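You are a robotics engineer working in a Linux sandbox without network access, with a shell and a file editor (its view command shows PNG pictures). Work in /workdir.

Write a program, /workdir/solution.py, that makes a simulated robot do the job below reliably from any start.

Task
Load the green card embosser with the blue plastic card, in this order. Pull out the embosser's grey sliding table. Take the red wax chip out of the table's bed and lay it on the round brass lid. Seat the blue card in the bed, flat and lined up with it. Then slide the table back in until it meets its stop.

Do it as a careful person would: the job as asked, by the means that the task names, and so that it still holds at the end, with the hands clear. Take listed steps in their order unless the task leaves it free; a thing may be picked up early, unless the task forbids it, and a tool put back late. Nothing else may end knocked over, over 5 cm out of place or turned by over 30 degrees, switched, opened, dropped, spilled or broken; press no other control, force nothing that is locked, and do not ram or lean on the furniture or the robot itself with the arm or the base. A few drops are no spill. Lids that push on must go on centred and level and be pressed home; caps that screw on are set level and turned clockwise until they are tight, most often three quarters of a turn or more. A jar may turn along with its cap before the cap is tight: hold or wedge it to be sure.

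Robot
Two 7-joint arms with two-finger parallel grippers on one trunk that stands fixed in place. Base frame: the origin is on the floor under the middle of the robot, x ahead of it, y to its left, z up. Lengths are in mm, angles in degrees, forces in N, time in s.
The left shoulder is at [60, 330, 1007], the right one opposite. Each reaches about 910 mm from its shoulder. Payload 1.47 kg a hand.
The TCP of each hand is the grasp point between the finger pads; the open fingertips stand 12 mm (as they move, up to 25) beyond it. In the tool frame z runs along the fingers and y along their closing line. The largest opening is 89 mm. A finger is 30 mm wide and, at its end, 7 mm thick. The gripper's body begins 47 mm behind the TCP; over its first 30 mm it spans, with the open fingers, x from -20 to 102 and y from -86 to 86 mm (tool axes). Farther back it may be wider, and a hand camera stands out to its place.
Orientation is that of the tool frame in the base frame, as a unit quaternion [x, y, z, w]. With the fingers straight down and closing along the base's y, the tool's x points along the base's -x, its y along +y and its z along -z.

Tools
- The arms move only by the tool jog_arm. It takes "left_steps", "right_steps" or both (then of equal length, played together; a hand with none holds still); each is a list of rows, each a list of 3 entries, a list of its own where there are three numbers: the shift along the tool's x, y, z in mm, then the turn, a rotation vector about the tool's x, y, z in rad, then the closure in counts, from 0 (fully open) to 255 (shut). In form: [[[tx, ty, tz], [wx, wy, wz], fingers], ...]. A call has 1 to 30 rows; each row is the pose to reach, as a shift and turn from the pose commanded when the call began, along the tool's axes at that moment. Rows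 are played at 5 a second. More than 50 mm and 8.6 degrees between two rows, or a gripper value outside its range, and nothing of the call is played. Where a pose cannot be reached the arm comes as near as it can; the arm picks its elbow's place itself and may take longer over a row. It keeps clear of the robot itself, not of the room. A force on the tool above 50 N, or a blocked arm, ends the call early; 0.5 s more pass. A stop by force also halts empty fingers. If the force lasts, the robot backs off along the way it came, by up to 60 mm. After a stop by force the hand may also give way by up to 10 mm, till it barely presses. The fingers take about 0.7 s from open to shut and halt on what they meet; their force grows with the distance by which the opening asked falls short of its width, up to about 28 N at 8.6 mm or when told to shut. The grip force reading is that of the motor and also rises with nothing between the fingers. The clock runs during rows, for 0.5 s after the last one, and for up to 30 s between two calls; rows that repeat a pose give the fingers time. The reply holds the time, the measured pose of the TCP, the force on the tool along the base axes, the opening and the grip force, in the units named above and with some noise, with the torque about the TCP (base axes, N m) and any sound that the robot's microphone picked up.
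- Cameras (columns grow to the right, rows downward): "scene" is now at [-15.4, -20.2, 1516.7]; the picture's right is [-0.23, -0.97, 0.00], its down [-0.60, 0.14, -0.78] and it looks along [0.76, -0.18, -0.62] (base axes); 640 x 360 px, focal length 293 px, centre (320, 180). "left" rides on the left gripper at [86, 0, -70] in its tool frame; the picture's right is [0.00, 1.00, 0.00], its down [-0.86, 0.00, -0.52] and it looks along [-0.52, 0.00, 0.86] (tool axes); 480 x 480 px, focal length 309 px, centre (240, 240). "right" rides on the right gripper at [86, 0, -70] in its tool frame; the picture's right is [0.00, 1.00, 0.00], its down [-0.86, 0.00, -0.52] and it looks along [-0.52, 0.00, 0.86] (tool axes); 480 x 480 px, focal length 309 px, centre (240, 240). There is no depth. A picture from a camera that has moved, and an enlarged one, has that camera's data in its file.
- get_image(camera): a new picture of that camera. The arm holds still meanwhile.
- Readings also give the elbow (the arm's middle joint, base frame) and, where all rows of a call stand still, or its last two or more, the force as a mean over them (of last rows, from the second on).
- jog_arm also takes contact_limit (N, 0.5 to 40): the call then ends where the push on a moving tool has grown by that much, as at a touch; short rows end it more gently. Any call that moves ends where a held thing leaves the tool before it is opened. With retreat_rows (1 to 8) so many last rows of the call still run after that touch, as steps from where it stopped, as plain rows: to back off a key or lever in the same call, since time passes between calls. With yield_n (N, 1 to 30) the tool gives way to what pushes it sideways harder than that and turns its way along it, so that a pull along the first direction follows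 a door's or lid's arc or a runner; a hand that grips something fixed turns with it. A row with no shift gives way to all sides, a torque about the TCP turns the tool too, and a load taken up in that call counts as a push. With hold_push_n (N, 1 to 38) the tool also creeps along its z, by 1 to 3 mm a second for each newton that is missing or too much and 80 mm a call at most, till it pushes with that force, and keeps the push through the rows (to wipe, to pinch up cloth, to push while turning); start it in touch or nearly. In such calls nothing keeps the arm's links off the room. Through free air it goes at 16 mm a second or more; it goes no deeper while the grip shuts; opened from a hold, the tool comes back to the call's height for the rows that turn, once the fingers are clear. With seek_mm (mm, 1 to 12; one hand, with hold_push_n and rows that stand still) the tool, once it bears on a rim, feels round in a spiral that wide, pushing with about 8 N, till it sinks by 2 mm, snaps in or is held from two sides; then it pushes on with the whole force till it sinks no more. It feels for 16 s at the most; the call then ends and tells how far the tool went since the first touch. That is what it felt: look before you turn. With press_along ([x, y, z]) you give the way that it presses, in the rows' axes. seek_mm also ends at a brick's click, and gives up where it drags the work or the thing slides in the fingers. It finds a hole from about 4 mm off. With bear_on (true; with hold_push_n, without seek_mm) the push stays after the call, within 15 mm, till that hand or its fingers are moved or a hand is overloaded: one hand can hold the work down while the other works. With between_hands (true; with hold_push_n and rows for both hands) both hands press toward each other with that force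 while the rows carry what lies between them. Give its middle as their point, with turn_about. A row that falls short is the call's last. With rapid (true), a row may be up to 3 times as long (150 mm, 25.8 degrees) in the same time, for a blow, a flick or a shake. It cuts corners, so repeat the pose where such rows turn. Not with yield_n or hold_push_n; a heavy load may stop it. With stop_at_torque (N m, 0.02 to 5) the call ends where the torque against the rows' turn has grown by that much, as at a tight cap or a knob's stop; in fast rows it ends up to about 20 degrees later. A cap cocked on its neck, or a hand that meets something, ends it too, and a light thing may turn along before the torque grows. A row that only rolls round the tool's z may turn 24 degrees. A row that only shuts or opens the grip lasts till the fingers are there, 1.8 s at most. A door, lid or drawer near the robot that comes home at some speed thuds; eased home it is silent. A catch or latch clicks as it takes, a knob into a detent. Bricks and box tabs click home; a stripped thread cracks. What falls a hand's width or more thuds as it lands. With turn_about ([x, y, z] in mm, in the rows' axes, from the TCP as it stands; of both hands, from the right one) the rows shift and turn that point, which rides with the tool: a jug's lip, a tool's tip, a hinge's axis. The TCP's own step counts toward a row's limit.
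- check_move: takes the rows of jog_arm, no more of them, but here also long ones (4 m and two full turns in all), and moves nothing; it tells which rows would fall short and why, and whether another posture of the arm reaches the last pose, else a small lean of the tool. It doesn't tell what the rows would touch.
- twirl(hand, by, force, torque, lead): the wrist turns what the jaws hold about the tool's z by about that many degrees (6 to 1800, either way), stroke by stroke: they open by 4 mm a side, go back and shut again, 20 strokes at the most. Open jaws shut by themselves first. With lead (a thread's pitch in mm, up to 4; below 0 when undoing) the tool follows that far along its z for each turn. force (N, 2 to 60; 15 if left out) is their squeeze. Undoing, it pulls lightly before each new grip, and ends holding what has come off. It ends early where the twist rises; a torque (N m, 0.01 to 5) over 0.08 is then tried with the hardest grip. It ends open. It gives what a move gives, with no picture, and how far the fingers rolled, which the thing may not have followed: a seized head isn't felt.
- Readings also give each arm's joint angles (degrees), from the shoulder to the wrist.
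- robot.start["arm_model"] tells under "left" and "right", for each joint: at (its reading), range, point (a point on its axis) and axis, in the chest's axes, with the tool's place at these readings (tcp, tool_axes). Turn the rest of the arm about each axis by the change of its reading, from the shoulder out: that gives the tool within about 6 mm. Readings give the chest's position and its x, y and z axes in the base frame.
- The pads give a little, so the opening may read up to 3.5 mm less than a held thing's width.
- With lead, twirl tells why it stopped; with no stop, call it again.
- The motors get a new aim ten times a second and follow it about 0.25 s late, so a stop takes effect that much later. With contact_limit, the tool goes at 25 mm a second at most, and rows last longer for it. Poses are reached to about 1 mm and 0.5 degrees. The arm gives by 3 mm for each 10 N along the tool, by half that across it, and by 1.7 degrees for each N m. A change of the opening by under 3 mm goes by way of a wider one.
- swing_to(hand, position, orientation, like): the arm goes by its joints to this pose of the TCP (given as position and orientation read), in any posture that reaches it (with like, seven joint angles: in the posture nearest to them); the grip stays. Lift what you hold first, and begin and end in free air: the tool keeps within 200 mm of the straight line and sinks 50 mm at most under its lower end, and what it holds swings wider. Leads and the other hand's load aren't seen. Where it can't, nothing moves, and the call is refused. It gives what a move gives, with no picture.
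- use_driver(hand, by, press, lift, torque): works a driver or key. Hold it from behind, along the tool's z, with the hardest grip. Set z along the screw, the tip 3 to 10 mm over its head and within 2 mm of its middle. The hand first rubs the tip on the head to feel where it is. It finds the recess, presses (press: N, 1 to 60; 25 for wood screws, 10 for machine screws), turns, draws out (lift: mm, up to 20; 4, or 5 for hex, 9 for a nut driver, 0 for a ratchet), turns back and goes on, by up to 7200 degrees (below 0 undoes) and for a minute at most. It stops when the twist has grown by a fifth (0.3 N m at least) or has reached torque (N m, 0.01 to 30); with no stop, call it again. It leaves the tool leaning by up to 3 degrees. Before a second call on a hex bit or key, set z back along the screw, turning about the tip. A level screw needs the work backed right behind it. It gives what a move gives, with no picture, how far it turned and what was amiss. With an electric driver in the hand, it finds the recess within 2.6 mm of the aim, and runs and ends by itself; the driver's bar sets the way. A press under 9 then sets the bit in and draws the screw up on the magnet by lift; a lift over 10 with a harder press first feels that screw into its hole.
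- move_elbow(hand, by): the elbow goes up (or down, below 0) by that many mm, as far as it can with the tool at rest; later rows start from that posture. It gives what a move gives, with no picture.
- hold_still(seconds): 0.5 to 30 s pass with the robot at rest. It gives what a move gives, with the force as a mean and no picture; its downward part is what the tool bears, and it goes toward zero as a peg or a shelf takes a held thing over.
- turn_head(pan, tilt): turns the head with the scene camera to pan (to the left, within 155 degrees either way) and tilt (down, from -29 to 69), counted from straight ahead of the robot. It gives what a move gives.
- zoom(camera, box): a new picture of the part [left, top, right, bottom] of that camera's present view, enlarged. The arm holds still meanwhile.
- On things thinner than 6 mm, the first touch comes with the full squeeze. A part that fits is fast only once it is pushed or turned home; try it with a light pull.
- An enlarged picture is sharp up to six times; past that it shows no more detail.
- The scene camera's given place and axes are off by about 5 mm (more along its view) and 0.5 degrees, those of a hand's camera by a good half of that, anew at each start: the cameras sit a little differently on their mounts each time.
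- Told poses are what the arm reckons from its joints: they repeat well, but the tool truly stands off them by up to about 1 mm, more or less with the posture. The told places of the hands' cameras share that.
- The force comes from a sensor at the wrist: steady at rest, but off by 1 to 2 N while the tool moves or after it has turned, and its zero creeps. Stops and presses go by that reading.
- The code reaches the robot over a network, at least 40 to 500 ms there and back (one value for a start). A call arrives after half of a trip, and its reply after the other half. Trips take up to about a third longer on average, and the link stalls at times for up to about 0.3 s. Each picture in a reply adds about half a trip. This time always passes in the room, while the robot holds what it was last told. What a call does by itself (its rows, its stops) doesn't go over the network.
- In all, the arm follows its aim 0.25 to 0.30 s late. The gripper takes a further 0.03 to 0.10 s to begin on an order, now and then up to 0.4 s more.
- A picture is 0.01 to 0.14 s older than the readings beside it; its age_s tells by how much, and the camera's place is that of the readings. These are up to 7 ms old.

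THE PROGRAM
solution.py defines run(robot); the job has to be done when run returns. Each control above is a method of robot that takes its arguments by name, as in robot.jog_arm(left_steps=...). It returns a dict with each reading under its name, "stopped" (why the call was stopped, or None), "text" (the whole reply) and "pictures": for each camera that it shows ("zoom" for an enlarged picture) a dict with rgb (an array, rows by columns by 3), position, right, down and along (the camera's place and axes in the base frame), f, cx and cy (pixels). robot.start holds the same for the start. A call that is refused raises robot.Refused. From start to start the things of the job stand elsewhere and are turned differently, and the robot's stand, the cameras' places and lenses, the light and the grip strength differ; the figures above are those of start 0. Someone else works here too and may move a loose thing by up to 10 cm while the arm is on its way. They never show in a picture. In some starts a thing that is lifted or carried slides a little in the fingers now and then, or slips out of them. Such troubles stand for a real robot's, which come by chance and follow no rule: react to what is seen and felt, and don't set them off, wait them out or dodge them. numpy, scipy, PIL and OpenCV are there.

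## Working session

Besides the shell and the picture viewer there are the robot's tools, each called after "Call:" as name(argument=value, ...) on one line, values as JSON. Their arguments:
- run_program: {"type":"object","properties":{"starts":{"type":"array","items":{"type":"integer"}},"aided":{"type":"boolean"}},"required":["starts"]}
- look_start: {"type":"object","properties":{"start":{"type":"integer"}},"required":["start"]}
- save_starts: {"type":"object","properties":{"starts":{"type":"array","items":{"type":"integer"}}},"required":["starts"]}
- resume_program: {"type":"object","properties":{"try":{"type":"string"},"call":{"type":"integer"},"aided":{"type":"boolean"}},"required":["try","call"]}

Start 0 reads:
clock: 0.0
left_position: [316.7, 229.9, 1198.4]
left_orientation: [0.0, 1.0, 0.0, -0.001]
left_wrist_force: [0.0, 0.0, 0.0]
left_torque: [0.0, 0.0, 0.0]
left_gripper_width: 88.9
left_grasp_force: 0.1
left_joint angles: [68.0, -38.3, -24.8, 106.6, -15.8, 108.4, -137.0]
left_elbow: [26.0, 472.1, 1267.0]
right_position: [380.8, -92.4, 1142.9]
right_orientation: [0.001, 1.0, 0.0, 0.001]
right_wrist_force: [0.0, 0.0, 0.0]
right_torque: [0.0, 0.0, 0.0]
right_gripper_width: 88.9
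right_grasp_force: 0.1
right_joint angles: [43.2, -13.6, -5.5, 102.2, -1.4, 91.3, -142.1]
right_elbow: [49.9, -345.9, 1304.0]
chest position: [-0.2, -0.1, 1006.9]
chest axes: [[1.0, 0.0, 0.0], [0.0, 1.0, 0.0], [0.0, 0.0, 1.0]]
head pan, tilt: [-13.1, 38.3]
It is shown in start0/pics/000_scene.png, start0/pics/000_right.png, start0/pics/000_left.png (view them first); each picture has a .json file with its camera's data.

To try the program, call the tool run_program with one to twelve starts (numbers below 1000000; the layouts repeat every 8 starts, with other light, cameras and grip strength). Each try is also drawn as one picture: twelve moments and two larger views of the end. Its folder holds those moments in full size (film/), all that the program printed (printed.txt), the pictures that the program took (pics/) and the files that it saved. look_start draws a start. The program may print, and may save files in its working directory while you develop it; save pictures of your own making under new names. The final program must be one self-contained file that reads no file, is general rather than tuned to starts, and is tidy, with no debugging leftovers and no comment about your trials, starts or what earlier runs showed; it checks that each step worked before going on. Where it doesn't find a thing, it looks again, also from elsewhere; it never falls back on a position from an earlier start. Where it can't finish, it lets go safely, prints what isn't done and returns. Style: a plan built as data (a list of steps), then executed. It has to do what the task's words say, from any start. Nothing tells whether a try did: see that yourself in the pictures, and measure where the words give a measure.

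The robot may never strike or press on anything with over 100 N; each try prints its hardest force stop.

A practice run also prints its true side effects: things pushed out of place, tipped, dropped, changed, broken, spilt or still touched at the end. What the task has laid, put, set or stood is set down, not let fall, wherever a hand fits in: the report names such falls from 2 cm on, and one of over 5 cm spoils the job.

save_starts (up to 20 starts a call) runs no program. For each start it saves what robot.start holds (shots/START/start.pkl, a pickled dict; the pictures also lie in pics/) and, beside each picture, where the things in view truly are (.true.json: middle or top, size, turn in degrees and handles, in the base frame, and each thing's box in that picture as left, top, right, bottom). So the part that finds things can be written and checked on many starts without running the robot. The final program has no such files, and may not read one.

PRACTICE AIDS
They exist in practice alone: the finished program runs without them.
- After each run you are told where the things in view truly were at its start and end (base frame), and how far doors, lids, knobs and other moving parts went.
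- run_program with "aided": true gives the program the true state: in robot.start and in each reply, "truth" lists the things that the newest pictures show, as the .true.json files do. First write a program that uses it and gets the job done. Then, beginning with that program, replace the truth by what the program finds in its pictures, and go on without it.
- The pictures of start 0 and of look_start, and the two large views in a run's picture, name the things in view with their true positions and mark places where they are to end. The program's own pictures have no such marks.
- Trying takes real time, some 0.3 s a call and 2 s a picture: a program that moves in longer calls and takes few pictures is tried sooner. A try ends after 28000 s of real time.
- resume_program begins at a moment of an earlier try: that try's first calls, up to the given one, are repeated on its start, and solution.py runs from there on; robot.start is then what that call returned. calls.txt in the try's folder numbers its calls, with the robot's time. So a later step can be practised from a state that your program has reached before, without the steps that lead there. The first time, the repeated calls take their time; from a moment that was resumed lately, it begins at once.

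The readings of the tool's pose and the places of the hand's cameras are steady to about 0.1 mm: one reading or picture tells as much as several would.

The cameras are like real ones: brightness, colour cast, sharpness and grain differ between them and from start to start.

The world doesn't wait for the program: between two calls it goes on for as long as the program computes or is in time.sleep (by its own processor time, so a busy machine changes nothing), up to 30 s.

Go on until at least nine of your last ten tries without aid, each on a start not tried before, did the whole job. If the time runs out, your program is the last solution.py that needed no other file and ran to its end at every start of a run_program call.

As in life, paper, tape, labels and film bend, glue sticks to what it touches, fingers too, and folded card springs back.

```bash
cd /workdir; ls -laR . | head -50; cat start0/pics/*.json; nproc; free -g; python3 -V
```

```text
.:
total 16
drwxr-xr-x  4 agent agent 4096 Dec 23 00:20 .
drwxr-xr-x 22 root  root  4096 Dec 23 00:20 ..
drwxr-xr-x  2 agent agent 4096 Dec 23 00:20 pics
drwxr-xr-x  3 agent agent 4096 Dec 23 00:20 start0

./pics:
total 8
drwxr-xr-x 2 agent agent 4096 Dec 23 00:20 .
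drwxr-xr-x 4 agent agent 4096 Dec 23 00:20 ..

./start0:
total 12
drwxr-xr-x 3 agent agent 4096 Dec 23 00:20 .
drwxr-xr-x 4 agent agent 4096 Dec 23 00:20 ..
drwxr-xr-x 2 agent agent 4096 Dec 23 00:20 pics

./start0/pics:
total 928
drwxr-xr-x 2 agent agent   4096 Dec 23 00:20 .
drwxr-xr-x 3 agent agent   4096 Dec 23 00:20 ..
-rw-r--r-- 1 agent agent    194 Jan  1  1970 000_left.json
-rw-r--r-- 1 agent agent 268566 Jan  1  1970 000_left.png
-rw-r--r-- 1 agent agent    191 Jan  1  1970 000_right.json
-rw-r--r-- 1 agent agent 326801 Jan  1  1970 000_right.png
-rw-r--r-- 1 agent agent    197 Jan  1  1970 000_scene.json
-rw-r--r-- 1 agent agent 331182 Jan  1  1970 000_scene.png
{"position": [231.0, 229.6, 1268.6], "right": [-0.0006, 1.0, -0.002], "down": [0.8565, 0.0015, 0.5161], "along": [0.5161, -0.0014, -0.8565], "f": 308.9, "cx": 240.0, "cy": 240.0, "age_s": 0.049}{"position": [294.5, -91.8, 1212.1], "right": [0.001, 1.0, -0.0024], "down": [0.855, 0.0003, 0.5186], "along": [0.5186, -0.0026, -0.855], "f": 308.9, "cx": 240.0, "cy": 240.0, "age_s": 0.022}{"position": [-15.4, -20.2, 1516.7], "right": [-0.2272, -0.9738, 0.0], "down": [-0.6034, 0.1408, -0.7849], "along": [0.7644, -0.1783, -0.6196], "f": 293.2, "cx": 320.0, "cy": 180.0, "age_s": 0.045}2
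               total        used        free      shared  buff/cache   available
Mem:               3           0           3           0           0           3
Swap:              0           0           0
Python 3.13.15
```

View /workdir/start0/pics/000_scene.png

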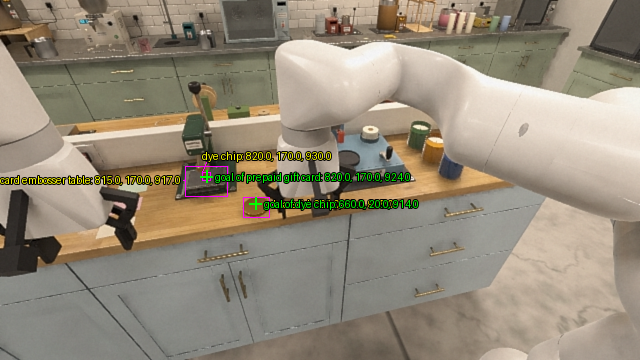

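View /workdir/start0/pics/000_right.png

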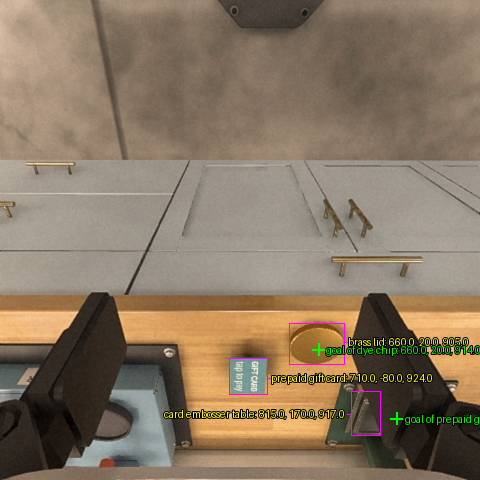

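View /workdir/start0/pics/000_left.png

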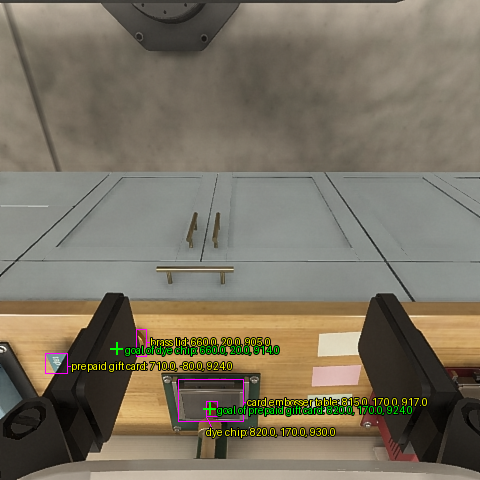

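Call:
save_starts(starts=[0,1,2,3,4,5,6,7,8,9,10,11,12,13,14,15])

```text
shots/0: start.pkl, pics/000_scene.true.json, pics/000_right.true.json, pics/000_left.true.json
shots/1: start.pkl, pics/000_scene.true.json, pics/000_right.true.json, pics/000_left.true.json
shots/2: start.pkl, pics/000_scene.true.json, pics/000_right.true.json, pics/000_left.true.json
shots/3: start.pkl, pics/000_scene.true.json, pics/000_right.true.json, pics/000_left.true.json
shots/4: start.pkl, pics/000_scene.true.json, pics/000_right.true.json, pics/000_left.true.json
shots/5: start.pkl, pics/000_scene.true.json, pics/000_right.true.json, pics/000_left.true.json
shots/6: start.pkl, pics/000_scene.true.json, pics/000_right.true.json, pics/000_left.true.json
shots/7: start.pkl, pics/000_scene.true.json, pics/000_right.true.json, pics/000_left.true.json
shots/8: start.pkl, pics/000_scene.true.json, pics/000_right.true.json, pics/000_left.true.json
shots/9: start.pkl, pics/000_scene.true.json, pics/000_right.true.json, pics/000_left.true.json
shots/10: start.pkl, pics/000_scene.true.json, pics/000_right.true.json, pics/000_left.true.json
shots/11: start.pkl, pics/000_scene.true.json, pics/000_right.true.json, pics/000_left.true.json
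shots/12: start.pkl, pics/000_scene.true.json, pics/000_right.true.json, pics/000_left.true.json
shots/13: start.pkl, pics/000_scene.true.json, pics/000_right.true.json, pics/000_left.true.json
shots/14: start.pkl, pics/000_scene.true.json, pics/000_right.true.json, pics/000_left.true.json
shots/15: start.pkl, pics/000_scene.true.json, pics/000_right.true.json, pics/000_left.true.json
```

```bash
cd /workdir; ls shots/0 shots/0/pics; cat shots/0/pics/*.true.json; python3 -c "
import pickle
d=pickle.load(open('shots/0/start.pkl','rb'))
for k,v in d.items():
    if k=='pictures':
        for c,p in v.items(): print(c,{a:(b if a!='rgb' else b.shape) for a,b in p.items()})
    else: print(k,v)
"
```

```text
shots/0:
pics
start.pkl

shots/0/pics:
000_left.json
000_left.png
000_left.true.json
000_right.json
000_right.png
000_right.true.json
000_scene.json
000_scene.png
000_scene.true.json
{"time_s": 0.0, "things": [{"name": "card embosser table", "centre": [815.0, 170.0, 917.0], "handles": [[743.0, 170.0, 926.0]], "moves": "slides", "axis": [-1.0, 0.0, 0.0], "now": 0.0, "shut_open": [0.0, 95.0], "box": [178, 379, 243, 421]}, {"name": "dye chip", "centre": [820.0, 170.0, 930.0], "size": [32.0, 22.0, 13.0], "yaw": 0.0, "tilt": 0, "foot_top_z": [924.0, 937.0], "box": [206, 401, 217, 416]}, {"name": "brass lid", "centre": [660.0, 20.0, 905.0], "size": [78.0, 78.0, 11.0], "yaw": 0.0, "tilt": 0, "foot_top_z": [900.0, 911.0], "box": [136, 329, 146, 356]}, {"name": "prepaid gift card", "centre": [710.0, -80.0, 924.0], "size": [86.0, 54.0, 1.0], "yaw": 0.0, "tilt": 0, "foot_top_z": [924.0, 925.0], "box": [45, 353, 67, 373]}, {"name": "card embosser bed", "top": [820.0, 170.0, 924.0], "size": [108.0, 84.0], "yaw": -90.0}]}{"time_s": 0.0, "things": [{"name": "card embosser table", "centre":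 [815.0, 170.0, 917.0], "handles": [[743.0, 170.0, 926.0]], "moves": "slides", "axis": [-1.0, 0.0, 0.0], "now": 0.0, "shut_open": [0.0, 95.0], "box": [351, 391, 380, 435]}, {"name": "dye chip", "centre": [820.0, 170.0, 930.0], "size": [32.0, 22.0, 13.0], "yaw": 0.0, "tilt": 0, "foot_top_z": [924.0, 937.0]}, {"name": "brass lid", "centre": [660.0, 20.0, 905.0], "size": [78.0, 78.0, 11.0], "yaw": 0.0, "tilt": 0, "foot_top_z": [900.0, 911.0], "box": [289, 323, 344, 364]}, {"name": "prepaid gift card", "centre": [710.0, -80.0, 924.0], "size": [86.0, 54.0, 1.0], "yaw": 0.0, "tilt": 0, "foot_top_z": [924.0, 925.0], "box": [229, 358, 267, 394]}, {"name": "card embosser bed", "top": [820.0, 170.0, 924.0], "size": [108.0, 84.0], "yaw": -90.0}]}{"time_s": 0.0, "things": [{"name": "card embosser table", "centre": [815.0, 170.0, 917.0], "handles": [[743.0, 170.0, 926.0]], "moves": "slides", "axis": [-1.0, 0.0, 0.0], "now": 0.0, "shut_open": [0.0, 95.0], "box": [185, 166, 227, 196]}, {"name": "dye chip", "centre": [820.0, 170.0, 930.0], "size": [32.0, 22.0, 13.0], "yaw": 0.0, "tilt": 0, "foot_top_z": [924.0, 937.0], "box": [202, 172, 210, 180]}, {"name": "brass lid", "centre": [660.0, 20.0, 905.0], "size": [78.0, 78.0, 11.0], "yaw": 0.0, "tilt": 0, "foot_top_z": [900.0, 911.0], "box": [243, 197, 269, 217]}, {"name": "prepaid gift card", "centre": [710.0, -80.0, 924.0], "size": [86.0, 54.0, 1.0], "yaw": 0.0, "tilt": 0, "foot_top_z": [924.0, 925.0]}, {"name": "card embosser bed", "top": [820.0, 170.0, 924.0], "size": [108.0, 84.0], "yaw": -90.0}]}stopped None
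text clock: 0.0
left_position: [316.7, 229.9, 1198.4]
left_orientation: [0.0, 1.0, 0.0, -0.001]
left_wrist_force: [0.0, 0.0, 0.0]
left_torque: [0.0, 0.0, 0.0]
left_gripper_width: 88.9
left_grasp_force: 0.1
left_joint angles: [68.0, -38.3, -24.8, 106.6, -15.8, 108.4, -137.0]
left_elbow: [26.0, 472.1, 1267.0]
right_position: [380.8, -92.4, 1142.9]
right_orientation: [0.001, 1.0, 0.0, 0.001]
right_wrist_force: [0.0, 0.0, 0.0]
right_torque: [0.0, 0.0, 0.0]
right_gripper_width: 88.9
right_grasp_force: 0.1
right_joint angles: [43.2, -13.6, -5.5, 102.2, -1.4, 91.3, -142.1]
right_elbow: [49.9, -345.9, 1304.0]
chest position: [-0.2, -0.1, 1006.9]
chest axes: [[1.0, 0.0, 0.0], [0.0, 1.0, 0.0], [0.0, 0.0, 1.0]]
head pan, tilt: [-13.1, 38.3]
clock 0.0
left_position [316.7, 229.9, 1198.4]
left_orientation [0.0, 1.0, 0.0, -0.001]
left_wrist_force [0.0, 0.0, 0.0]
left_torque [0.0, 0.0, 0.0]
left_gripper_width 88.9
left_grasp_force 0.1
left_joint angles [68.0, -38.3, -24.8, 106.6, -15.8, 108.4, -137.0]
left_elbow [26.0, 472.1, 1267.0]
right_position [380.8, -92.4, 1142.9]
right_orientation [0.001, 1.0, 0.0, 0.001]
right_wrist_force [0.0, 0.0, 0.0]
right_torque [0.0, 0.0, 0.0]
right_gripper_width 88.9
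right_grasp_force 0.1
right_joint angles [43.2, -13.6, -5.5, 102.2, -1.4, 91.3, -142.1]
right_elbow [49.9, -345.9, 1304.0]
chest position [-0.2, -0.1, 1006.9]
chest axes [[1.0, 0.0, 0.0], [0.0, 1.0, 0.0], [0.0, 0.0, 1.0]]
head pan, tilt [-13.1, 38.3]
scene {'position': array([ -15.4,  -20.2, 1516.7]), 'right': array([-0.2272, -0.9738,  0.    ]), 'down': array([-0.6034,  0.1408, -0.7849]), 'along': array([ 0.7644, -0.1783, -0.6196]), 'f': 293.2, 'cx': 320.0, 'cy': 180.0, 'age_s': 0.045, 'rgb': (360, 640, 3)}
right {'position': array([ 294.5,  -91.8, 1212.1]), 'right': array([ 0.001 ,  1.    , -0.0024]), 'down': array([8.550e-01, 3.000e-04, 5.186e-01]), 'along': array([ 0.5186, -0.0026, -0.855 ]), 'f': 308.9, 'cx': 240.0, 'cy': 240.0, 'age_s': 0.022, 'rgb': (480, 480, 3)}
left {'position': array([ 231. ,  229.6, 1268.6]), 'right': array([-6.e-04,  1.e+00, -2.e-03]), 'down': array([0.8565, 0.0015, 0.5161]), 'along': array([ 0.5161, -0.0014, -0.8565]), 'f': 308.9, 'cx': 240.0, 'cy': 240.0, 'age_s': 0.049, 'rgb': (480, 480, 3)}
arm_model {'left': {'at': [68.01, -38.26, -24.78, 106.56, -15.8, 108.41, -136.99], 'range': [[-175.0, 175.0], [-116.0, 118.0], [-175.0, 175.0], [-3.0, 181.0], [-175.0, 175.0], [-95.0, 178.0], [-175.0, 175.0]], 'point': [[60.0, 330.0, 0.0], [60.0, 330.0, 0.0], [-7.9, 498.2, 230.1], [26.5, 471.8, 259.6], [261.6, 281.7, 438.2], [261.6, 281.7, 438.2], [317.1, 229.8, 341.2]], 'axis': [[0.0, 0.0, -1.0], [0.9273, 0.3744, 0.0], [0.2318, -0.5742, -0.7852], [0.7187, 0.6451, -0.2595], [-0.6944, 0.6469, -0.315], [0.6819, 0.7314, -0.0011], [0.0013, 0.0002, 1.0]], 'slides': [False, False, False, False, False, False, False], 'tcp': [316.9, 229.8, 191.4], 'tool_axes': [[-1.0, -0.0003, 0.0013], [-0.0003, 1.0, -0.0002], [-0.0013, -0.0002, -1.0]]}, 'right': {'at': [43.19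, -13.62, -5.51, 102.18, -1.4, 91.32, -142.13], 'range': [[-175.0, 175.0], [-116.0, 118.0], [-175.0, 175.0], [-3.0, 181.0], [-175.0, 175.0], [-95.0, 178.0], [-175.0, 175.0]], 'point': [[60.0, -330.0, 0.0], [60.0, -330.0, 0.0], [9.7, -377.2, 284.8], [50.2, -346.1, 297.1], [320.3, -138.8, 382.8], [320.3, -138.8, 382.8], [380.6, -92.3, 285.8]], 'axis': [[0.0, 0.0, 1.0], [-0.6844, 0.7291, 0.0], [-0.1717, -0.1612, 0.9719], [-0.6131, 0.7897, 0.0226], [0.79, 0.6127, 0.0241], [-0.6128, 0.7902, -0.0017], [0.0019, -0.0007, -1.0]], 'slides': [False, False, False, False, False, False, False], 'tcp': [380.9, -92.4, 136.1], 'tool_axes': [[-1.0, 0.0012, -0.0019], [0.0012, 1.0, -0.0007], [0.0019, -0.0007, -1.0]]}}
```

```bash
cd /workdir; cat > summ.py <<'E'
import json,glob,pickle,sys
for s in range(16):
    T={}
    for f in glob.glob(f'shots/{s}/pics/*.true.json'):
        for t in json.load(open(f))['things']:
            T.setdefault(t['name'],{k:v for k,v in t.items() if k not in('box','name')})
    d=pickle.load(open(f'shots/{s}/start.pkl','rb'))
    print('==',s,d['left_position'],d['right_position'],d['chest position'],d['chest axes'],d['head pan, tilt'],d['pictures']['scene']['f'],d['pictures']['left']['f'],d['pictures']['right']['f'])
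    for k,v in T.items(): print('  ',k,v)
E
python3 summ.py
python3 -c "
from PIL import Image
for j in range(2):
  W=Image.new('RGB',(1280,1440))
  for s in range(8):
    W.paste(Image.open(f'shots/{s+8*j}/pics/000_scene.png'),((s%2)*640,(s//2)*360))
  W.save(f'/tmp/m{j}.png')
"
```

```text
== 0 [316.7, 229.9, 1198.4] [380.8, -92.4, 1142.9] [-0.2, -0.1, 1006.9] [[1.0, 0.0, 0.0], [0.0, 1.0, 0.0], [0.0, 0.0, 1.0]] [-13.1, 38.3] 293.2 308.9 308.9
   card embosser table {'centre': [815.0, 170.0, 917.0], 'handles': [[743.0, 170.0, 926.0]], 'moves': 'slides', 'axis': [-1.0, 0.0, 0.0], 'now': 0.0, 'shut_open': [0.0, 95.0]}
   dye chip {'centre': [820.0, 170.0, 930.0], 'size': [32.0, 22.0, 13.0], 'yaw': 0.0, 'tilt': 0, 'foot_top_z': [924.0, 937.0]}
   brass lid {'centre': [660.0, 20.0, 905.0], 'size': [78.0, 78.0, 11.0], 'yaw': 0.0, 'tilt': 0, 'foot_top_z': [900.0, 911.0]}
   prepaid gift card {'centre': [710.0, -80.0, 924.0], 'size': [86.0, 54.0, 1.0], 'yaw': 0.0, 'tilt': 0, 'foot_top_z': [924.0, 925.0]}
   card embosser bed {'top': [820.0, 170.0, 924.0], 'size': [108.0, 84.0], 'yaw': -90.0}
== 1 [335.4, 202.2, 1206.9] [374.3, -114.0, 1243.3] [-0.1, -0.1, 1006.9] [[1.0, 0.0, 0.0], [0.0, 1.0, 0.0], [0.0, 0.0, 1.0]] [19.4, 53.4] 232.1 308.9 308.9
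   card embosser table {'centre': [765.0, 120.0, 917.0], 'handles': [[693.0, 120.0, 926.0]], 'moves': 'slides', 'axis': [-1.0, 0.0, 0.0], 'now': 0.0, 'shut_open': [0.0, 95.0]}
   dye chip {'centre': [770.0, 120.0, 930.0], 'size': [32.0, 22.0, 13.0], 'yaw': 0.0, 'tilt': 0, 'foot_top_z': [924.0, 937.0]}
   brass lid {'centre': [610.0, -30.0, 905.0], 'size': [78.0, 78.0, 11.0], 'yaw': 0.0, 'tilt': 0, 'foot_top_z': [900.0, 911.0]}
   prepaid gift card {'centre': [660.0, -130.0, 924.0], 'size': [86.0, 54.0, 1.0], 'yaw': 0.0, 'tilt': 0, 'foot_top_z': [924.0, 925.0]}
   card embosser bed {'top': [770.0, 120.0, 924.0], 'size': [108.0, 84.0], 'yaw': -90.0}
   blank gift card {'centre': [620.0, 360.0, 900.0], 'size': [90.0, 60.0, 1.0], 'yaw': -86.0, 'tilt': 0, 'foot_top_z': [900.0, 901.0]}
   card embosser lever {'centre': [769.0, 78.0, 1154.0], 'handles': [[750.0, 77.0, 1232.0]], 'moves': 'turns', 'axis': [0.0, -1.0, 0.0], 'pivot': [790.0, 77.0, 1075.0], 'now': -0.0, 'shut_open': [0.0, 60.0]}
== 2 [361.3, 153.2, 1196.8] [334.4, -204.2, 1178.5] [-0.1, -0.0, 1007.1] [[1.0, 0.0, 0.0], [0.0, 1.0, 0.0], [0.0, 0.0, 1.0]] [-20.4, 45.0] 251.7 308.9 308.9
   card embosser table {'centre': [865.0, 20.0, 917.0], 'handles': [[793.0, 20.0, 926.0]], 'moves': 'slides', 'axis': [-1.0, 0.0, 0.0], 'now': 0.0, 'shut_open': [0.0, 95.0]}
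   dye chip {'centre': [870.0, 20.0, 930.0], 'size': [32.0, 22.0, 13.0], 'yaw': 0.0, 'tilt': 0, 'foot_top_z': [924.0, 937.0]}
   brass lid {'centre': [710.0, -130.0, 905.0], 'size': [78.0, 78.0, 11.0], 'yaw': 0.0, 'tilt': 0, 'foot_top_z': [900.0, 911.0]}
   prepaid gift card {'centre': [760.0, -230.0, 924.0], 'size': [86.0, 54.0, 1.0], 'yaw': 0.0, 'tilt': 0, 'foot_top_z': [924.0, 925.0]}
   card embosser bed {'top': [870.0, 20.0, 924.0], 'size': [108.0, 84.0], 'yaw': -90.0}
== 3 [367.6, 132.7, 1241.2] [333.6, -205.3, 1184.5] [0.2, 0.0, 1006.8] [[1.0, 0.0, 0.0], [0.0, 1.0, 0.0], [0.0, 0.0, 1.0]] [-14.7, 33.6] 226.5 308.9 308.9
   card embosser table {'centre': [865.0, 20.0, 917.0], 'handles': [[793.0, 20.0, 926.0]], 'moves': 'slides', 'axis': [-1.0, 0.0, 0.0], 'now': 0.0, 'shut_open': [0.0, 95.0]}
   dye chip {'centre': [870.0, 20.0, 930.0], 'size': [32.0, 22.0, 13.0], 'yaw': 0.0, 'tilt': 0, 'foot_top_z': [924.0, 937.0]}
   brass lid {'centre': [710.0, -130.0, 905.0], 'size': [78.0, 78.0, 11.0], 'yaw': 0.0, 'tilt': 0, 'foot_top_z': [900.0, 911.0]}
   prepaid gift card {'centre': [760.0, -230.0, 924.0], 'size': [86.0, 54.0, 1.0], 'yaw': 0.0, 'tilt': 0, 'foot_top_z': [924.0, 925.0]}
   card embosser bed {'top': [870.0, 20.0, 924.0], 'size': [108.0, 84.0], 'yaw': -90.0}
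== 4 [332.8, 206.6, 1239.8] [369.1, -131.3, 1215.5] [0.1, -0.0, 1006.8] [[1.0, 0.0, 0.0], [0.0, 1.0, 0.0], [0.0, 0.0, 1.0]] [16.3, 32.4] 278.7 308.9 308.9
   card embosser table {'centre': [765.0, 120.0, 917.0], 'handles': [[693.0, 120.0, 926.0]], 'moves': 'slides', 'axis': [-1.0, 0.0, 0.0], 'now': 0.0, 'shut_open': [0.0, 95.0]}
   dye chip {'centre': [770.0, 120.0, 930.0], 'size': [32.0, 22.0, 13.0], 'yaw': 0.0, 'tilt': 0, 'foot_top_z': [924.0, 937.0]}
   brass lid {'centre': [610.0, -30.0, 905.0], 'size': [78.0, 78.0, 11.0], 'yaw': 0.0, 'tilt': 0, 'foot_top_z': [900.0, 911.0]}
   prepaid gift card {'centre': [660.0, -130.0, 924.0], 'size': [86.0, 54.0, 1.0], 'yaw': 0.0, 'tilt': 0, 'foot_top_z': [924.0, 925.0]}
   card embosser bed {'top': [770.0, 120.0, 924.0], 'size': [108.0, 84.0], 'yaw': -90.0}
   cork stopper {'centre': [660.0, -130.0, 912.0], 'size': [32.0, 32.0, 24.0], 'yaw': 0.0, 'tilt': 0, 'foot_top_z': [900.0, 924.0]}
== 5 [343.8, 186.6, 1171.9] [368.8, -132.3, 1238.6] [0.1, 0.0, 1007.1] [[1.0, 0.0, 0.0], [0.0, 1.0, 0.0], [0.0, 0.0, 1.0]] [-6.7, 31.6] 290.3 308.9 308.9
   card embosser table {'centre': [765.0, 120.0, 917.0], 'handles': [[693.0, 120.0, 926.0]], 'moves': 'slides', 'axis': [-1.0, 0.0, 0.0], 'now': 0.0, 'shut_open': [0.0, 95.0]}
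   dye chip {'centre': [770.0, 120.0, 930.0], 'size': [32.0, 22.0, 13.0], 'yaw': 0.0, 'tilt': 0, 'foot_top_z': [924.0, 937.0]}
   brass lid {'centre': [610.0, -30.0, 905.0], 'size': [78.0, 78.0, 11.0], 'yaw': 0.0, 'tilt': 0, 'foot_top_z': [900.0, 911.0]}
   prepaid gift card {'centre': [660.0, -130.0, 924.0], 'size': [86.0, 54.0, 1.0], 'yaw': 0.0, 'tilt': 0, 'foot_top_z': [924.0, 925.0]}
   card embosser bed {'top': [770.0, 120.0, 924.0], 'size': [108.0, 84.0], 'yaw': -90.0}
   blank gift card {'centre': [620.0, 360.0, 900.0], 'size': [90.0, 60.0, 1.0], 'yaw': -86.0, 'tilt': 0, 'foot_top_z': [900.0, 901.0]}
   cork stopper {'centre': [660.0, -130.0, 912.0], 'size': [32.0, 32.0, 24.0], 'yaw': 0.0, 'tilt': 0, 'foot_top_z': [900.0, 924.0]}
   card embosser lever {'centre': [769.0, 78.0, 1154.0], 'handles': [[750.0, 77.0, 1232.0]], 'moves': 'turns', 'axis': [0.0, -1.0, 0.0], 'pivot': [790.0, 77.0, 1075.0], 'now': -0.0, 'shut_open': [0.0, 60.0]}
== 6 [339.1, 193.8, 1243.6] [381.9, -85.6, 1172.3] [0.3, 0.1, 1006.9] [[1.0, 0.0, 0.0], [0.0, 1.0, 0.0], [0.0, 0.0, 1.0]] [-17.5, 33.2] 275.0 308.9 308.9
   card embosser table {'centre': [765.0, 120.0, 917.0], 'handles': [[693.0, 120.0, 926.0]], 'moves': 'slides', 'axis': [-1.0, 0.0, 0.0], 'now': 0.0, 'shut_open': [0.0, 95.0]}
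   dye chip {'centre': [770.0, 120.0, 930.0], 'size': [32.0, 22.0, 13.0], 'yaw': 0.0, 'tilt': 0, 'foot_top_z': [924.0, 937.0]}
   brass lid {'centre': [610.0, -30.0, 905.0], 'size': [78.0, 78.0, 11.0], 'yaw': 0.0, 'tilt': 0, 'foot_top_z': [900.0, 911.0]}
   prepaid gift card {'centre': [660.0, -130.0, 924.0], 'size': [86.0, 54.0, 1.0], 'yaw': 0.0, 'tilt': 0, 'foot_top_z': [924.0, 925.0]}
   card embosser bed {'top': [770.0, 120.0, 924.0], 'size': [108.0, 84.0], 'yaw': -90.0}
   card embosser lever {'centre': [769.0, 78.0, 1154.0], 'handles': [[750.0, 77.0, 1232.0]], 'moves': 'turns', 'axis': [0.0, -1.0, 0.0], 'pivot': [790.0, 77.0, 1075.0], 'now': -0.0, 'shut_open': [0.0, 60.0]}
== 7 [355.2, 165.5, 1182.9] [369.1, -129.5, 1178.9] [0.1, 0.0, 1007.0] [[1.0, 0.0, 0.0], [0.0, 1.0, 0.0], [0.0, 0.0, 1.0]] [-10.9, 33.3] 263.5 308.9 308.9
   card embosser table {'centre': [765.0, 120.0, 917.0], 'handles': [[693.0, 120.0, 926.0]], 'moves': 'slides', 'axis': [-1.0, 0.0, 0.0], 'now': 0.0, 'shut_open': [0.0, 95.0]}
   dye chip {'centre': [770.0, 120.0, 930.0], 'size': [32.0, 22.0, 13.0], 'yaw': 0.0, 'tilt': 0, 'foot_top_z': [924.0, 937.0]}
   brass lid {'centre': [610.0, -30.0, 905.0], 'size': [78.0, 78.0, 11.0], 'yaw': 0.0, 'tilt': 0, 'foot_top_z': [900.0, 911.0]}
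   prepaid gift card {'centre': [660.0, -130.0, 924.0], 'size': [86.0, 54.0, 1.0], 'yaw': 0.0, 'tilt': 0, 'foot_top_z': [924.0, 925.0]}
   card embosser bed {'top': [770.0, 120.0, 924.0], 'size': [108.0, 84.0], 'yaw': -90.0}
   card embosser lever {'centre': [769.0, 78.0, 1154.0], 'handles': [[750.0, 77.0, 1232.0]], 'moves': 'turns', 'axis': [0.0, -1.0, 0.0], 'pivot': [790.0, 77.0, 1075.0], 'now': -0.0, 'shut_open': [0.0, 60.0]}
   blank gift card {'centre': [620.0, 360.0, 900.0], 'size': [90.0, 60.0, 1.0], 'yaw': -86.0, 'tilt': 0, 'foot_top_z': [900.0, 901.0]}
== 8 [324.9, 218.5, 1213.9] [370.1, -127.3, 1205.5] [0.1, -0.1, 1007.1] [[1.0, 0.0, 0.0], [0.0, 1.0, 0.0], [0.0, 0.0, 1.0]] [18.9, 32.5] 285.4 308.9 308.9
   card embosser table {'centre': [815.0, 170.0, 917.0], 'handles': [[743.0, 170.0, 926.0]], 'moves': 'slides', 'axis': [-1.0, 0.0, 0.0], 'now': 0.0, 'shut_open': [0.0, 95.0]}
   dye chip {'centre': [820.0, 170.0, 930.0], 'size': [32.0, 22.0, 13.0], 'yaw': 0.0, 'tilt': 0, 'foot_top_z': [924.0, 937.0]}
   brass lid {'centre': [660.0, 20.0, 905.0], 'size': [78.0, 78.0, 11.0], 'yaw': 0.0, 'tilt': 0, 'foot_top_z': [900.0, 911.0]}
   prepaid gift card {'centre': [710.0, -80.0, 924.0], 'size': [86.0, 54.0, 1.0], 'yaw': 0.0, 'tilt': 0, 'foot_top_z': [924.0, 925.0]}
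   card embosser bed {'top': [820.0, 170.0, 924.0], 'size': [108.0, 84.0], 'yaw': -90.0}
== 9 [363.7, 145.1, 1171.0] [366.5, -137.6, 1162.2] [0.1, -0.1, 1006.9] [[1.0, 0.0, 0.0], [0.0, 1.0, 0.0], [0.0, 0.0, 1.0]] [14.3, 41.1] 270.6 308.9 308.9
   card embosser table {'centre': [765.0, 120.0, 917.0], 'handles': [[693.0, 120.0, 926.0]], 'moves': 'slides', 'axis': [-1.0, 0.0, 0.0], 'now': 0.0, 'shut_open': [0.0, 95.0]}
   dye chip {'centre': [770.0, 120.0, 930.0], 'size': [32.0, 22.0, 13.0], 'yaw': 0.0, 'tilt': 0, 'foot_top_z': [924.0, 937.0]}
   brass lid {'centre': [610.0, -30.0, 905.0], 'size': [78.0, 78.0, 11.0], 'yaw': 0.0, 'tilt': 0, 'foot_top_z': [900.0, 911.0]}
   prepaid gift card {'centre': [660.0, -130.0, 924.0], 'size': [86.0, 54.0, 1.0], 'yaw': 0.0, 'tilt': 0, 'foot_top_z': [924.0, 925.0]}
   card embosser bed {'top': [770.0, 120.0, 924.0], 'size': [108.0, 84.0], 'yaw': -90.0}
   card embosser lever {'centre': [769.0, 78.0, 1154.0], 'handles': [[750.0, 77.0, 1232.0]], 'moves': 'turns', 'axis': [0.0, -1.0, 0.0], 'pivot': [790.0, 77.0, 1075.0], 'now': -0.0, 'shut_open': [0.0, 60.0]}
   blank gift card {'centre': [620.0, 360.0, 900.0], 'size': [90.0, 60.0, 1.0], 'yaw': -86.0, 'tilt': 0, 'foot_top_z': [900.0, 901.0]}
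   card embosser ram {'centre': [770.0, 120.0, 1003.0], 'moves': 'slides', 'axis': [0.0, 0.0, -1.0], 'now': 0.0, 'shut_open': [0.0, 35.0]}
== 10 [358.7, 157.4, 1164.3] [353.1, -169.6, 1200.7] [-0.1, 0.1, 1007.1] [[1.0, 0.0, 0.0], [0.0, 1.0, 0.0], [0.0, 0.0, 1.0]] [-18.1, 40.3] 222.3 308.9 308.9
   card embosser table {'centre': [865.0, 20.0, 917.0], 'handles': [[793.0, 20.0, 926.0]], 'moves': 'slides', 'axis': [-1.0, 0.0, 0.0], 'now': 0.0, 'shut_open': [0.0, 95.0]}
   dye chip {'centre': [870.0, 20.0, 930.0], 'size': [32.0, 22.0, 13.0], 'yaw': 0.0, 'tilt': 0, 'foot_top_z': [924.0, 937.0]}
   brass lid {'centre': [710.0, -130.0, 905.0], 'size': [78.0, 78.0, 11.0], 'yaw': 0.0, 'tilt': 0, 'foot_top_z': [900.0, 911.0]}
   prepaid gift card {'centre': [760.0, -230.0, 924.0], 'size': [86.0, 54.0, 1.0], 'yaw': 0.0, 'tilt': 0, 'foot_top_z': [924.0, 925.0]}
   card embosser bed {'top': [870.0, 20.0, 924.0], 'size': [108.0, 84.0], 'yaw': -90.0}
== 11 [372.3, 122.2, 1135.5] [340.2, -194.0, 1211.7] [-0.0, -0.1, 1006.9] [[1.0, 0.0, 0.0], [0.0, 1.0, 0.0], [0.0, 0.0, 1.0]] [-13.9, 43.7] 223.2 308.9 308.9
   card embosser table {'centre': [865.0, 20.0, 917.0], 'handles': [[793.0, 20.0, 926.0]], 'moves': 'slides', 'axis': [-1.0, 0.0, 0.0], 'now': 0.0, 'shut_open': [0.0, 95.0]}
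   dye chip {'centre': [870.0, 20.0, 930.0], 'size': [32.0, 22.0, 13.0], 'yaw': 0.0, 'tilt': 0, 'foot_top_z': [924.0, 937.0]}
   brass lid {'centre': [710.0, -130.0, 905.0], 'size': [78.0, 78.0, 11.0], 'yaw': 0.0, 'tilt': 0, 'foot_top_z': [900.0, 911.0]}
   prepaid gift card {'centre': [760.0, -230.0, 924.0], 'size': [86.0, 54.0, 1.0], 'yaw': 0.0, 'tilt': 0, 'foot_top_z': [924.0, 925.0]}
   card embosser bed {'top': [870.0, 20.0, 924.0], 'size': [108.0, 84.0], 'yaw': -90.0}
   blank gift card {'centre': [720.0, 260.0, 900.0], 'size': [90.0, 60.0, 1.0], 'yaw': -86.0, 'tilt': 0, 'foot_top_z': [900.0, 901.0]}
== 12 [358.9, 156.6, 1202.2] [360.0, -153.7, 1159.2] [0.1, 0.1, 1007.1] [[1.0, 0.0, 0.0], [0.0, 1.0, 0.0], [0.0, 0.0, 1.0]] [-5.4, 40.2] 276.4 308.9 308.9
   card embosser table {'centre': [765.0, 120.0, 917.0], 'handles': [[693.0, 120.0, 926.0]], 'moves': 'slides', 'axis': [-1.0, 0.0, 0.0], 'now': 0.0, 'shut_open': [0.0, 95.0]}
   dye chip {'centre': [770.0, 120.0, 930.0], 'size': [32.0, 22.0, 13.0], 'yaw': 0.0, 'tilt': 0, 'foot_top_z': [924.0, 937.0]}
   brass lid {'centre': [610.0, -30.0, 905.0], 'size': [78.0, 78.0, 11.0], 'yaw': 0.0, 'tilt': 0, 'foot_top_z': [900.0, 911.0]}
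   prepaid gift card {'centre': [660.0, -130.0, 924.0], 'size': [86.0, 54.0, 1.0], 'yaw': 0.0, 'tilt': 0, 'foot_top_z': [924.0, 925.0]}
   card embosser bed {'top': [770.0, 120.0, 924.0], 'size': [108.0, 84.0], 'yaw': -90.0}
   card embosser lever {'centre': [769.0, 78.0, 1154.0], 'handles': [[750.0, 77.0, 1232.0]], 'moves': 'turns', 'axis': [0.0, -1.0, 0.0], 'pivot': [790.0, 77.0, 1075.0], 'now': -0.0, 'shut_open': [0.0, 60.0]}
   blank gift card {'centre': [620.0, 360.0, 900.0], 'size': [90.0, 60.0, 1.0], 'yaw': -86.0, 'tilt': 0, 'foot_top_z': [900.0, 901.0]}
== 13 [345.2, 185.3, 1218.9] [366.5, -138.5, 1162.5] [0.3, -0.1, 1007.0] [[1.0, 0.0, 0.0], [0.0, 1.0, 0.0], [0.0, 0.0, 1.0]] [-3.5, 34.5] 282.1 308.9 308.9
   card embosser table {'centre': [765.0, 120.0, 917.0], 'handles': [[693.0, 120.0, 926.0]], 'moves': 'slides', 'axis': [-1.0, 0.0, 0.0], 'now': 0.0, 'shut_open': [0.0, 95.0]}
   dye chip {'centre': [770.0, 120.0, 930.0], 'size': [32.0, 22.0, 13.0], 'yaw': 0.0, 'tilt': 0, 'foot_top_z': [924.0, 937.0]}
   brass lid {'centre': [610.0, -30.0, 905.0], 'size': [78.0, 78.0, 11.0], 'yaw': 0.0, 'tilt': 0, 'foot_top_z': [900.0, 911.0]}
   prepaid gift card {'centre': [660.0, -130.0, 924.0], 'size': [86.0, 54.0, 1.0], 'yaw': 0.0, 'tilt': 0, 'foot_top_z': [924.0, 925.0]}
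   card embosser bed {'top': [770.0, 120.0, 924.0], 'size': [108.0, 84.0], 'yaw': -90.0}
   card embosser lever {'centre': [769.0, 78.0, 1154.0], 'handles': [[750.0, 77.0, 1232.0]], 'moves': 'turns', 'axis': [0.0, -1.0, 0.0], 'pivot': [790.0, 77.0, 1075.0], 'now': -0.0, 'shut_open': [0.0, 60.0]}
== 14 [346.2, 182.7, 1156.3] [359.0, -156.2, 1171.7] [-0.3, -0.1, 1007.2] [[1.0, 0.0, 0.0], [0.0, 1.0, 0.0], [0.0, 0.0, 1.0]] [0.6, 31.8] 216.2 308.9 308.9
   card embosser table {'centre': [765.0, 120.0, 917.0], 'handles': [[693.0, 120.0, 926.0]], 'moves': 'slides', 'axis': [-1.0, 0.0, 0.0], 'now': 0.0, 'shut_open': [0.0, 95.0]}
   dye chip {'centre': [770.0, 120.0, 930.0], 'size': [32.0, 22.0, 13.0], 'yaw': 0.0, 'tilt': 0, 'foot_top_z': [924.0, 937.0]}
   brass lid {'centre': [610.0, -30.0, 905.0], 'size': [78.0, 78.0, 11.0], 'yaw': 0.0, 'tilt': 0, 'foot_top_z': [900.0, 911.0]}
   prepaid gift card {'centre': [660.0, -130.0, 924.0], 'size': [86.0, 54.0, 1.0], 'yaw': 0.0, 'tilt': 0, 'foot_top_z': [924.0, 925.0]}
   card embosser bed {'top': [770.0, 120.0, 924.0], 'size': [108.0, 84.0], 'yaw': -90.0}
   blank gift card {'centre': [620.0, 360.0, 900.0], 'size': [90.0, 60.0, 1.0], 'yaw': -86.0, 'tilt': 0, 'foot_top_z': [900.0, 901.0]}
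   card embosser lever {'centre': [769.0, 78.0, 1154.0], 'handles': [[750.0, 77.0, 1232.0]], 'moves': 'turns', 'axis': [0.0, -1.0, 0.0], 'pivot': [790.0, 77.0, 1075.0], 'now': -0.0, 'shut_open': [0.0, 60.0]}
== 15 [354.6, 166.1, 1150.0] [373.4, -118.0, 1170.7] [0.1, 0.1, 1007.0] [[1.0, 0.0, 0.0], [0.0, 1.0, 0.0], [0.0, 0.0, 1.0]] [-11.9, 36.0] 258.8 308.9 308.9
   card embosser table {'centre': [765.0, 120.0, 917.0], 'handles': [[693.0, 120.0, 926.0]], 'moves': 'slides', 'axis': [-1.0, 0.0, 0.0], 'now': 0.0, 'shut_open': [0.0, 95.0]}
   dye chip {'centre': [770.0, 120.0, 930.0], 'size': [32.0, 22.0, 13.0], 'yaw': 0.0, 'tilt': 0, 'foot_top_z': [924.0, 937.0]}
   brass lid {'centre': [610.0, -30.0, 905.0], 'size': [78.0, 78.0, 11.0], 'yaw': 0.0, 'tilt': 0, 'foot_top_z': [900.0, 911.0]}
   prepaid gift card {'centre': [660.0, -130.0, 924.0], 'size': [86.0, 54.0, 1.0], 'yaw': 0.0, 'tilt': 0, 'foot_top_z': [924.0, 925.0]}
   card embosser bed {'top': [770.0, 120.0, 924.0], 'size': [108.0, 84.0], 'yaw': -90.0}
   blank gift card {'centre': [620.0, 360.0, 900.0], 'size': [90.0, 60.0, 1.0], 'yaw': -86.0, 'tilt': 0, 'foot_top_z': [900.0, 901.0]}
   card embosser lever {'centre': [769.0, 78.0, 1154.0], 'handles': [[750.0, 77.0, 1232.0]], 'moves': 'turns', 'axis': [0.0, -1.0, 0.0], 'pivot': [790.0, 77.0, 1075.0], 'now': -0.0, 'shut_open': [0.0, 60.0]}
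   card embosser ram {'centre': [770.0, 120.0, 1003.0], 'moves': 'slides', 'axis': [0.0, 0.0, -1.0], 'now': 0.0, 'shut_open': [0.0, 35.0]}
```

View /tmp/m0.png

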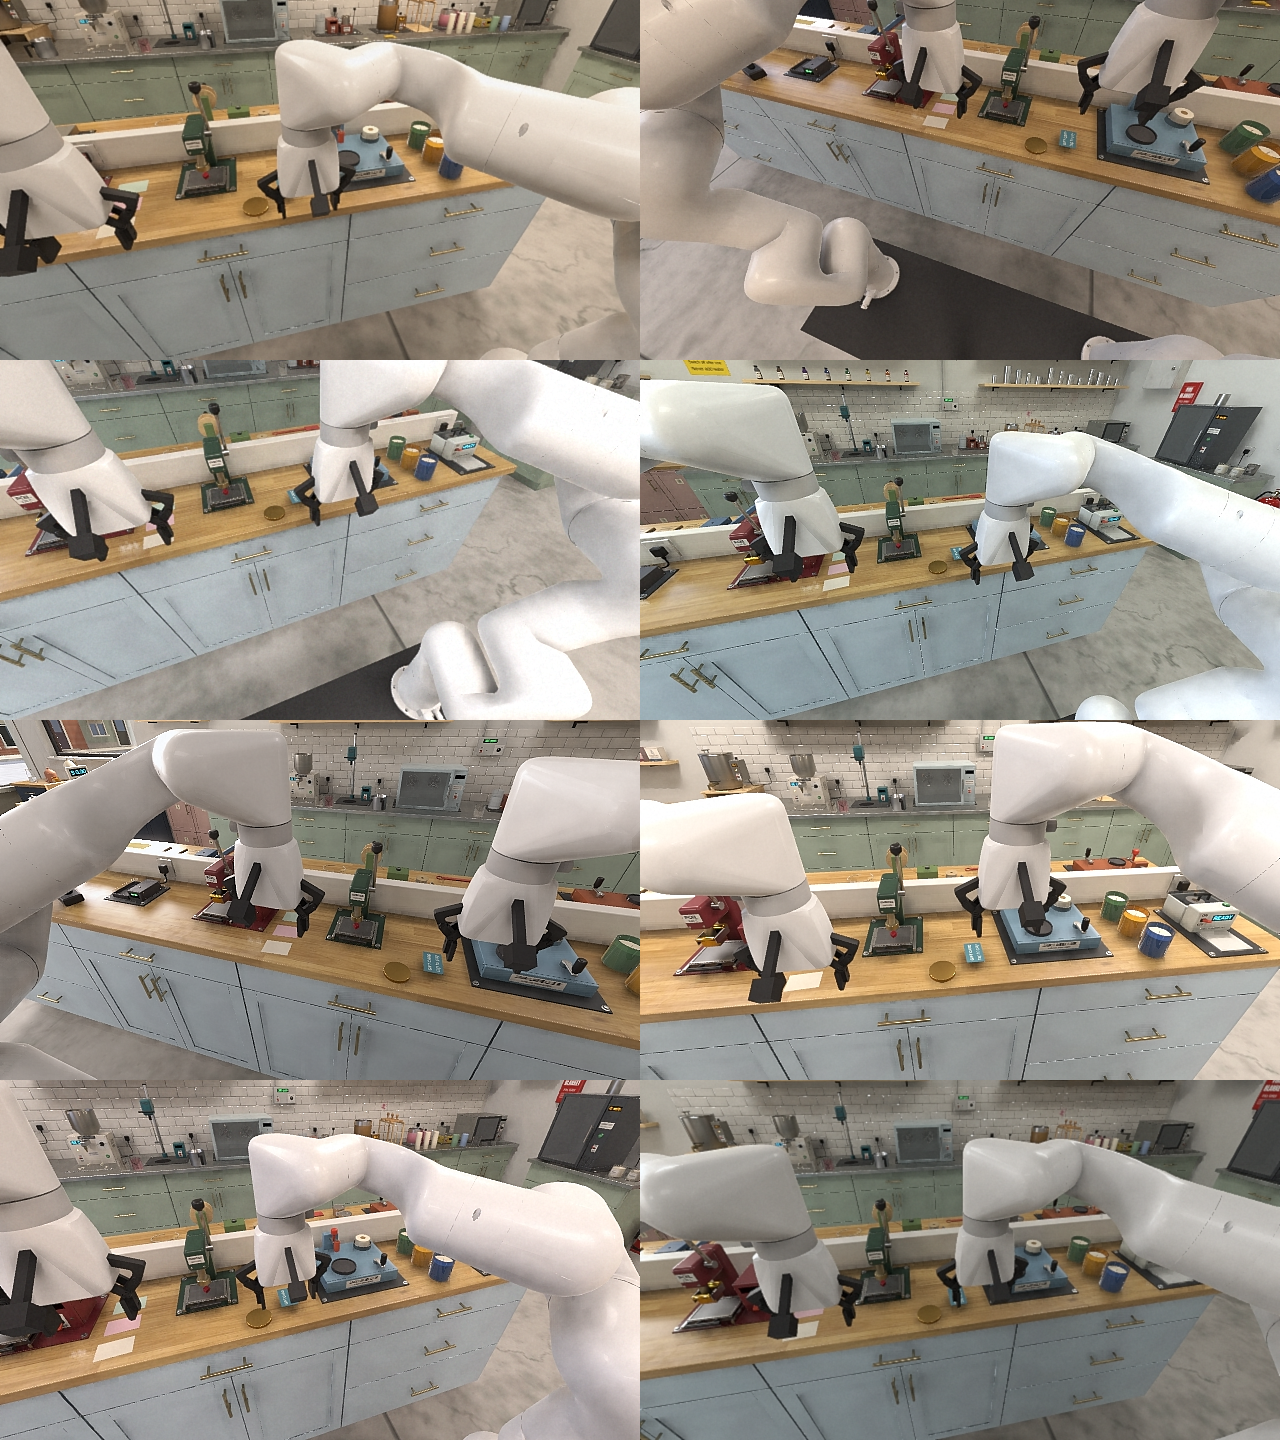

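```bash
cd /workdir; cat > lib.py <<'E'
import numpy as np, pickle
from scipy.spatial.transform import Rotation as Rot, Slerp

DOWN = np.array([[-1.,0,0],[0,1,0],[0,0,-1]])
def ori(yaw=0., pitch=0., heading=0.):
    """tool pointing down, turned by yaw about vertical, then leaned so the fingers point toward heading by pitch"""
    ax = np.array([np.sin(np.radians(heading)), -np.cos(np.radians(heading)), 0])
    return Rot.from_rotvec(ax*np.radians(pitch)).as_matrix() @ Rot.from_euler('z', yaw, degrees=True).as_matrix() @ DOWN

class Arm:
    def __init__(s, robot, hand):
        s.r, s.h = robot, hand
        s.last = robot.start
        s.sync(); s.g = 0
    def sync(s):
        s.p = np.array(s.last[s.h+'_position'], float)
        s.R = Rot.from_quat(s.last[s.h+'_orientation']).as_matrix()
    def rows(s, p, R, g, mm=40, deg=7):
        d = s.R.T @ (np.array(p)-s.p); w = Rot.from_matrix(s.R.T @ R).as_rotvec()
        n = max(1, int(np.ceil(max(np.linalg.norm(d)/mm, np.degrees(np.linalg.norm(w))/deg))))
        return [[(d*k/n).tolist(), (w*k/n).tolist(), int(g)] for k in range(1, n+1)]
    def move(s, p=None, R=None, g=None, mm=40, deg=7, hold=0, **kw):
        p = s.p if p is None else np.array(p, float); R = s.R if R is None else R; g = s.g if g is None else g
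        rows = s.rows(p, R, g, mm, deg)
        if len(rows)+hold > 30:
            s.move((s.p+p)/2, s.R @ Rot.from_rotvec(np.array(rows[-1][1])/2).as_matrix(), g, mm, deg, **kw)
            if s.last['stopped']: return s.last
            return s.move(p, R, g, mm, deg, hold, **kw)
        rows += [rows[-1]]*hold
        s.last = s.r.jog_arm(**{s.h+'_steps': rows}, **kw)
        s.p, s.R, s.g = p, R, g
        m = np.array(s.last[s.h+'_position'])
        e = np.degrees(Rot.from_matrix(Rot.from_quat(s.last[s.h+'_orientation']).as_matrix() @ R.T).as_rotvec())
        print(s.h, 'to', p.round(1), 'err', (m-p).round(1), e.round(1), 'F', s.last[s.h+'_wrist_force'], 'w', s.last[s.h+'_gripper_width'], s.last[s.h+'_grasp_force'], 'stop', s.last['stopped'], 'q', s.last[s.h+'_joint angles'], 't', s.last['clock'])
        if s.last['stopped']: s.sync()
        return s.last
E
cat > ex1.py <<'E'
def run(robot):
    L, Rr = Arm(robot,'left'), Arm(robot,'right')
    r = robot.turn_head(pan=5, tilt=38)
    print(r['text'], list(r['pictures']))
    P = r['pictures']['scene'] if 'scene' in r['pictures'] else robot.get_image(camera='scene')['pictures']['scene']
    def px(P, X):
        d = np.array(X)-P['position']; z = d@P['along']
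        return P['cx']+P['f']*(d@P['right'])/z, P['cy']+P['f']*(d@P['down'])/z
    u,v = px(P,[765,120,930])
    z = robot.zoom(camera='scene', box=[int(u-53),int(v-30),int(u+53),int(v+30)])
    print(z['text'], {k:(v if k!='rgb' else v.shape) for k,v in z['pictures']['zoom'].items()})
    u,v = px(P,[765,120,1060])
    z = robot.zoom(camera='scene', box=[int(u-70),int(v-70),int(u+70),int(v+70)])
    print({k:(v if k!='rgb' else v.shape) for k,v in z['pictures']['zoom'].items()})
    u,v = px(P,[635,-80,920])
    robot.zoom(camera='scene', box=[int(u-53),int(v-30),int(u+53),int(v+30)])
    r = L.move([560,120,1100], ori(0,0))
    print(r['text'], list(r['pictures']))
    L.move([620,120,1020], ori(0,10))
    L.move([640,120,970], ori(0,30))
    L.move([560,200,1150], ori(0,0))
    L.move([400,300,1200], ori(0,0))
    Rr.move([620,-100,1100], ori(0,0))
    Rr.move([650,-130,1000], ori(0,0))
    Rr.move([650,-80,1080], ori(45,20,45))
    Rr.move([690,-40,1020], ori(80,30,80))
    Rr.move([690,-60,1060], ori(80,50,80))
    Rr.move([600,-130,1200], ori(0,0))
E
cat lib.py ex1.py > solution.py
```

```text
(no output)
```

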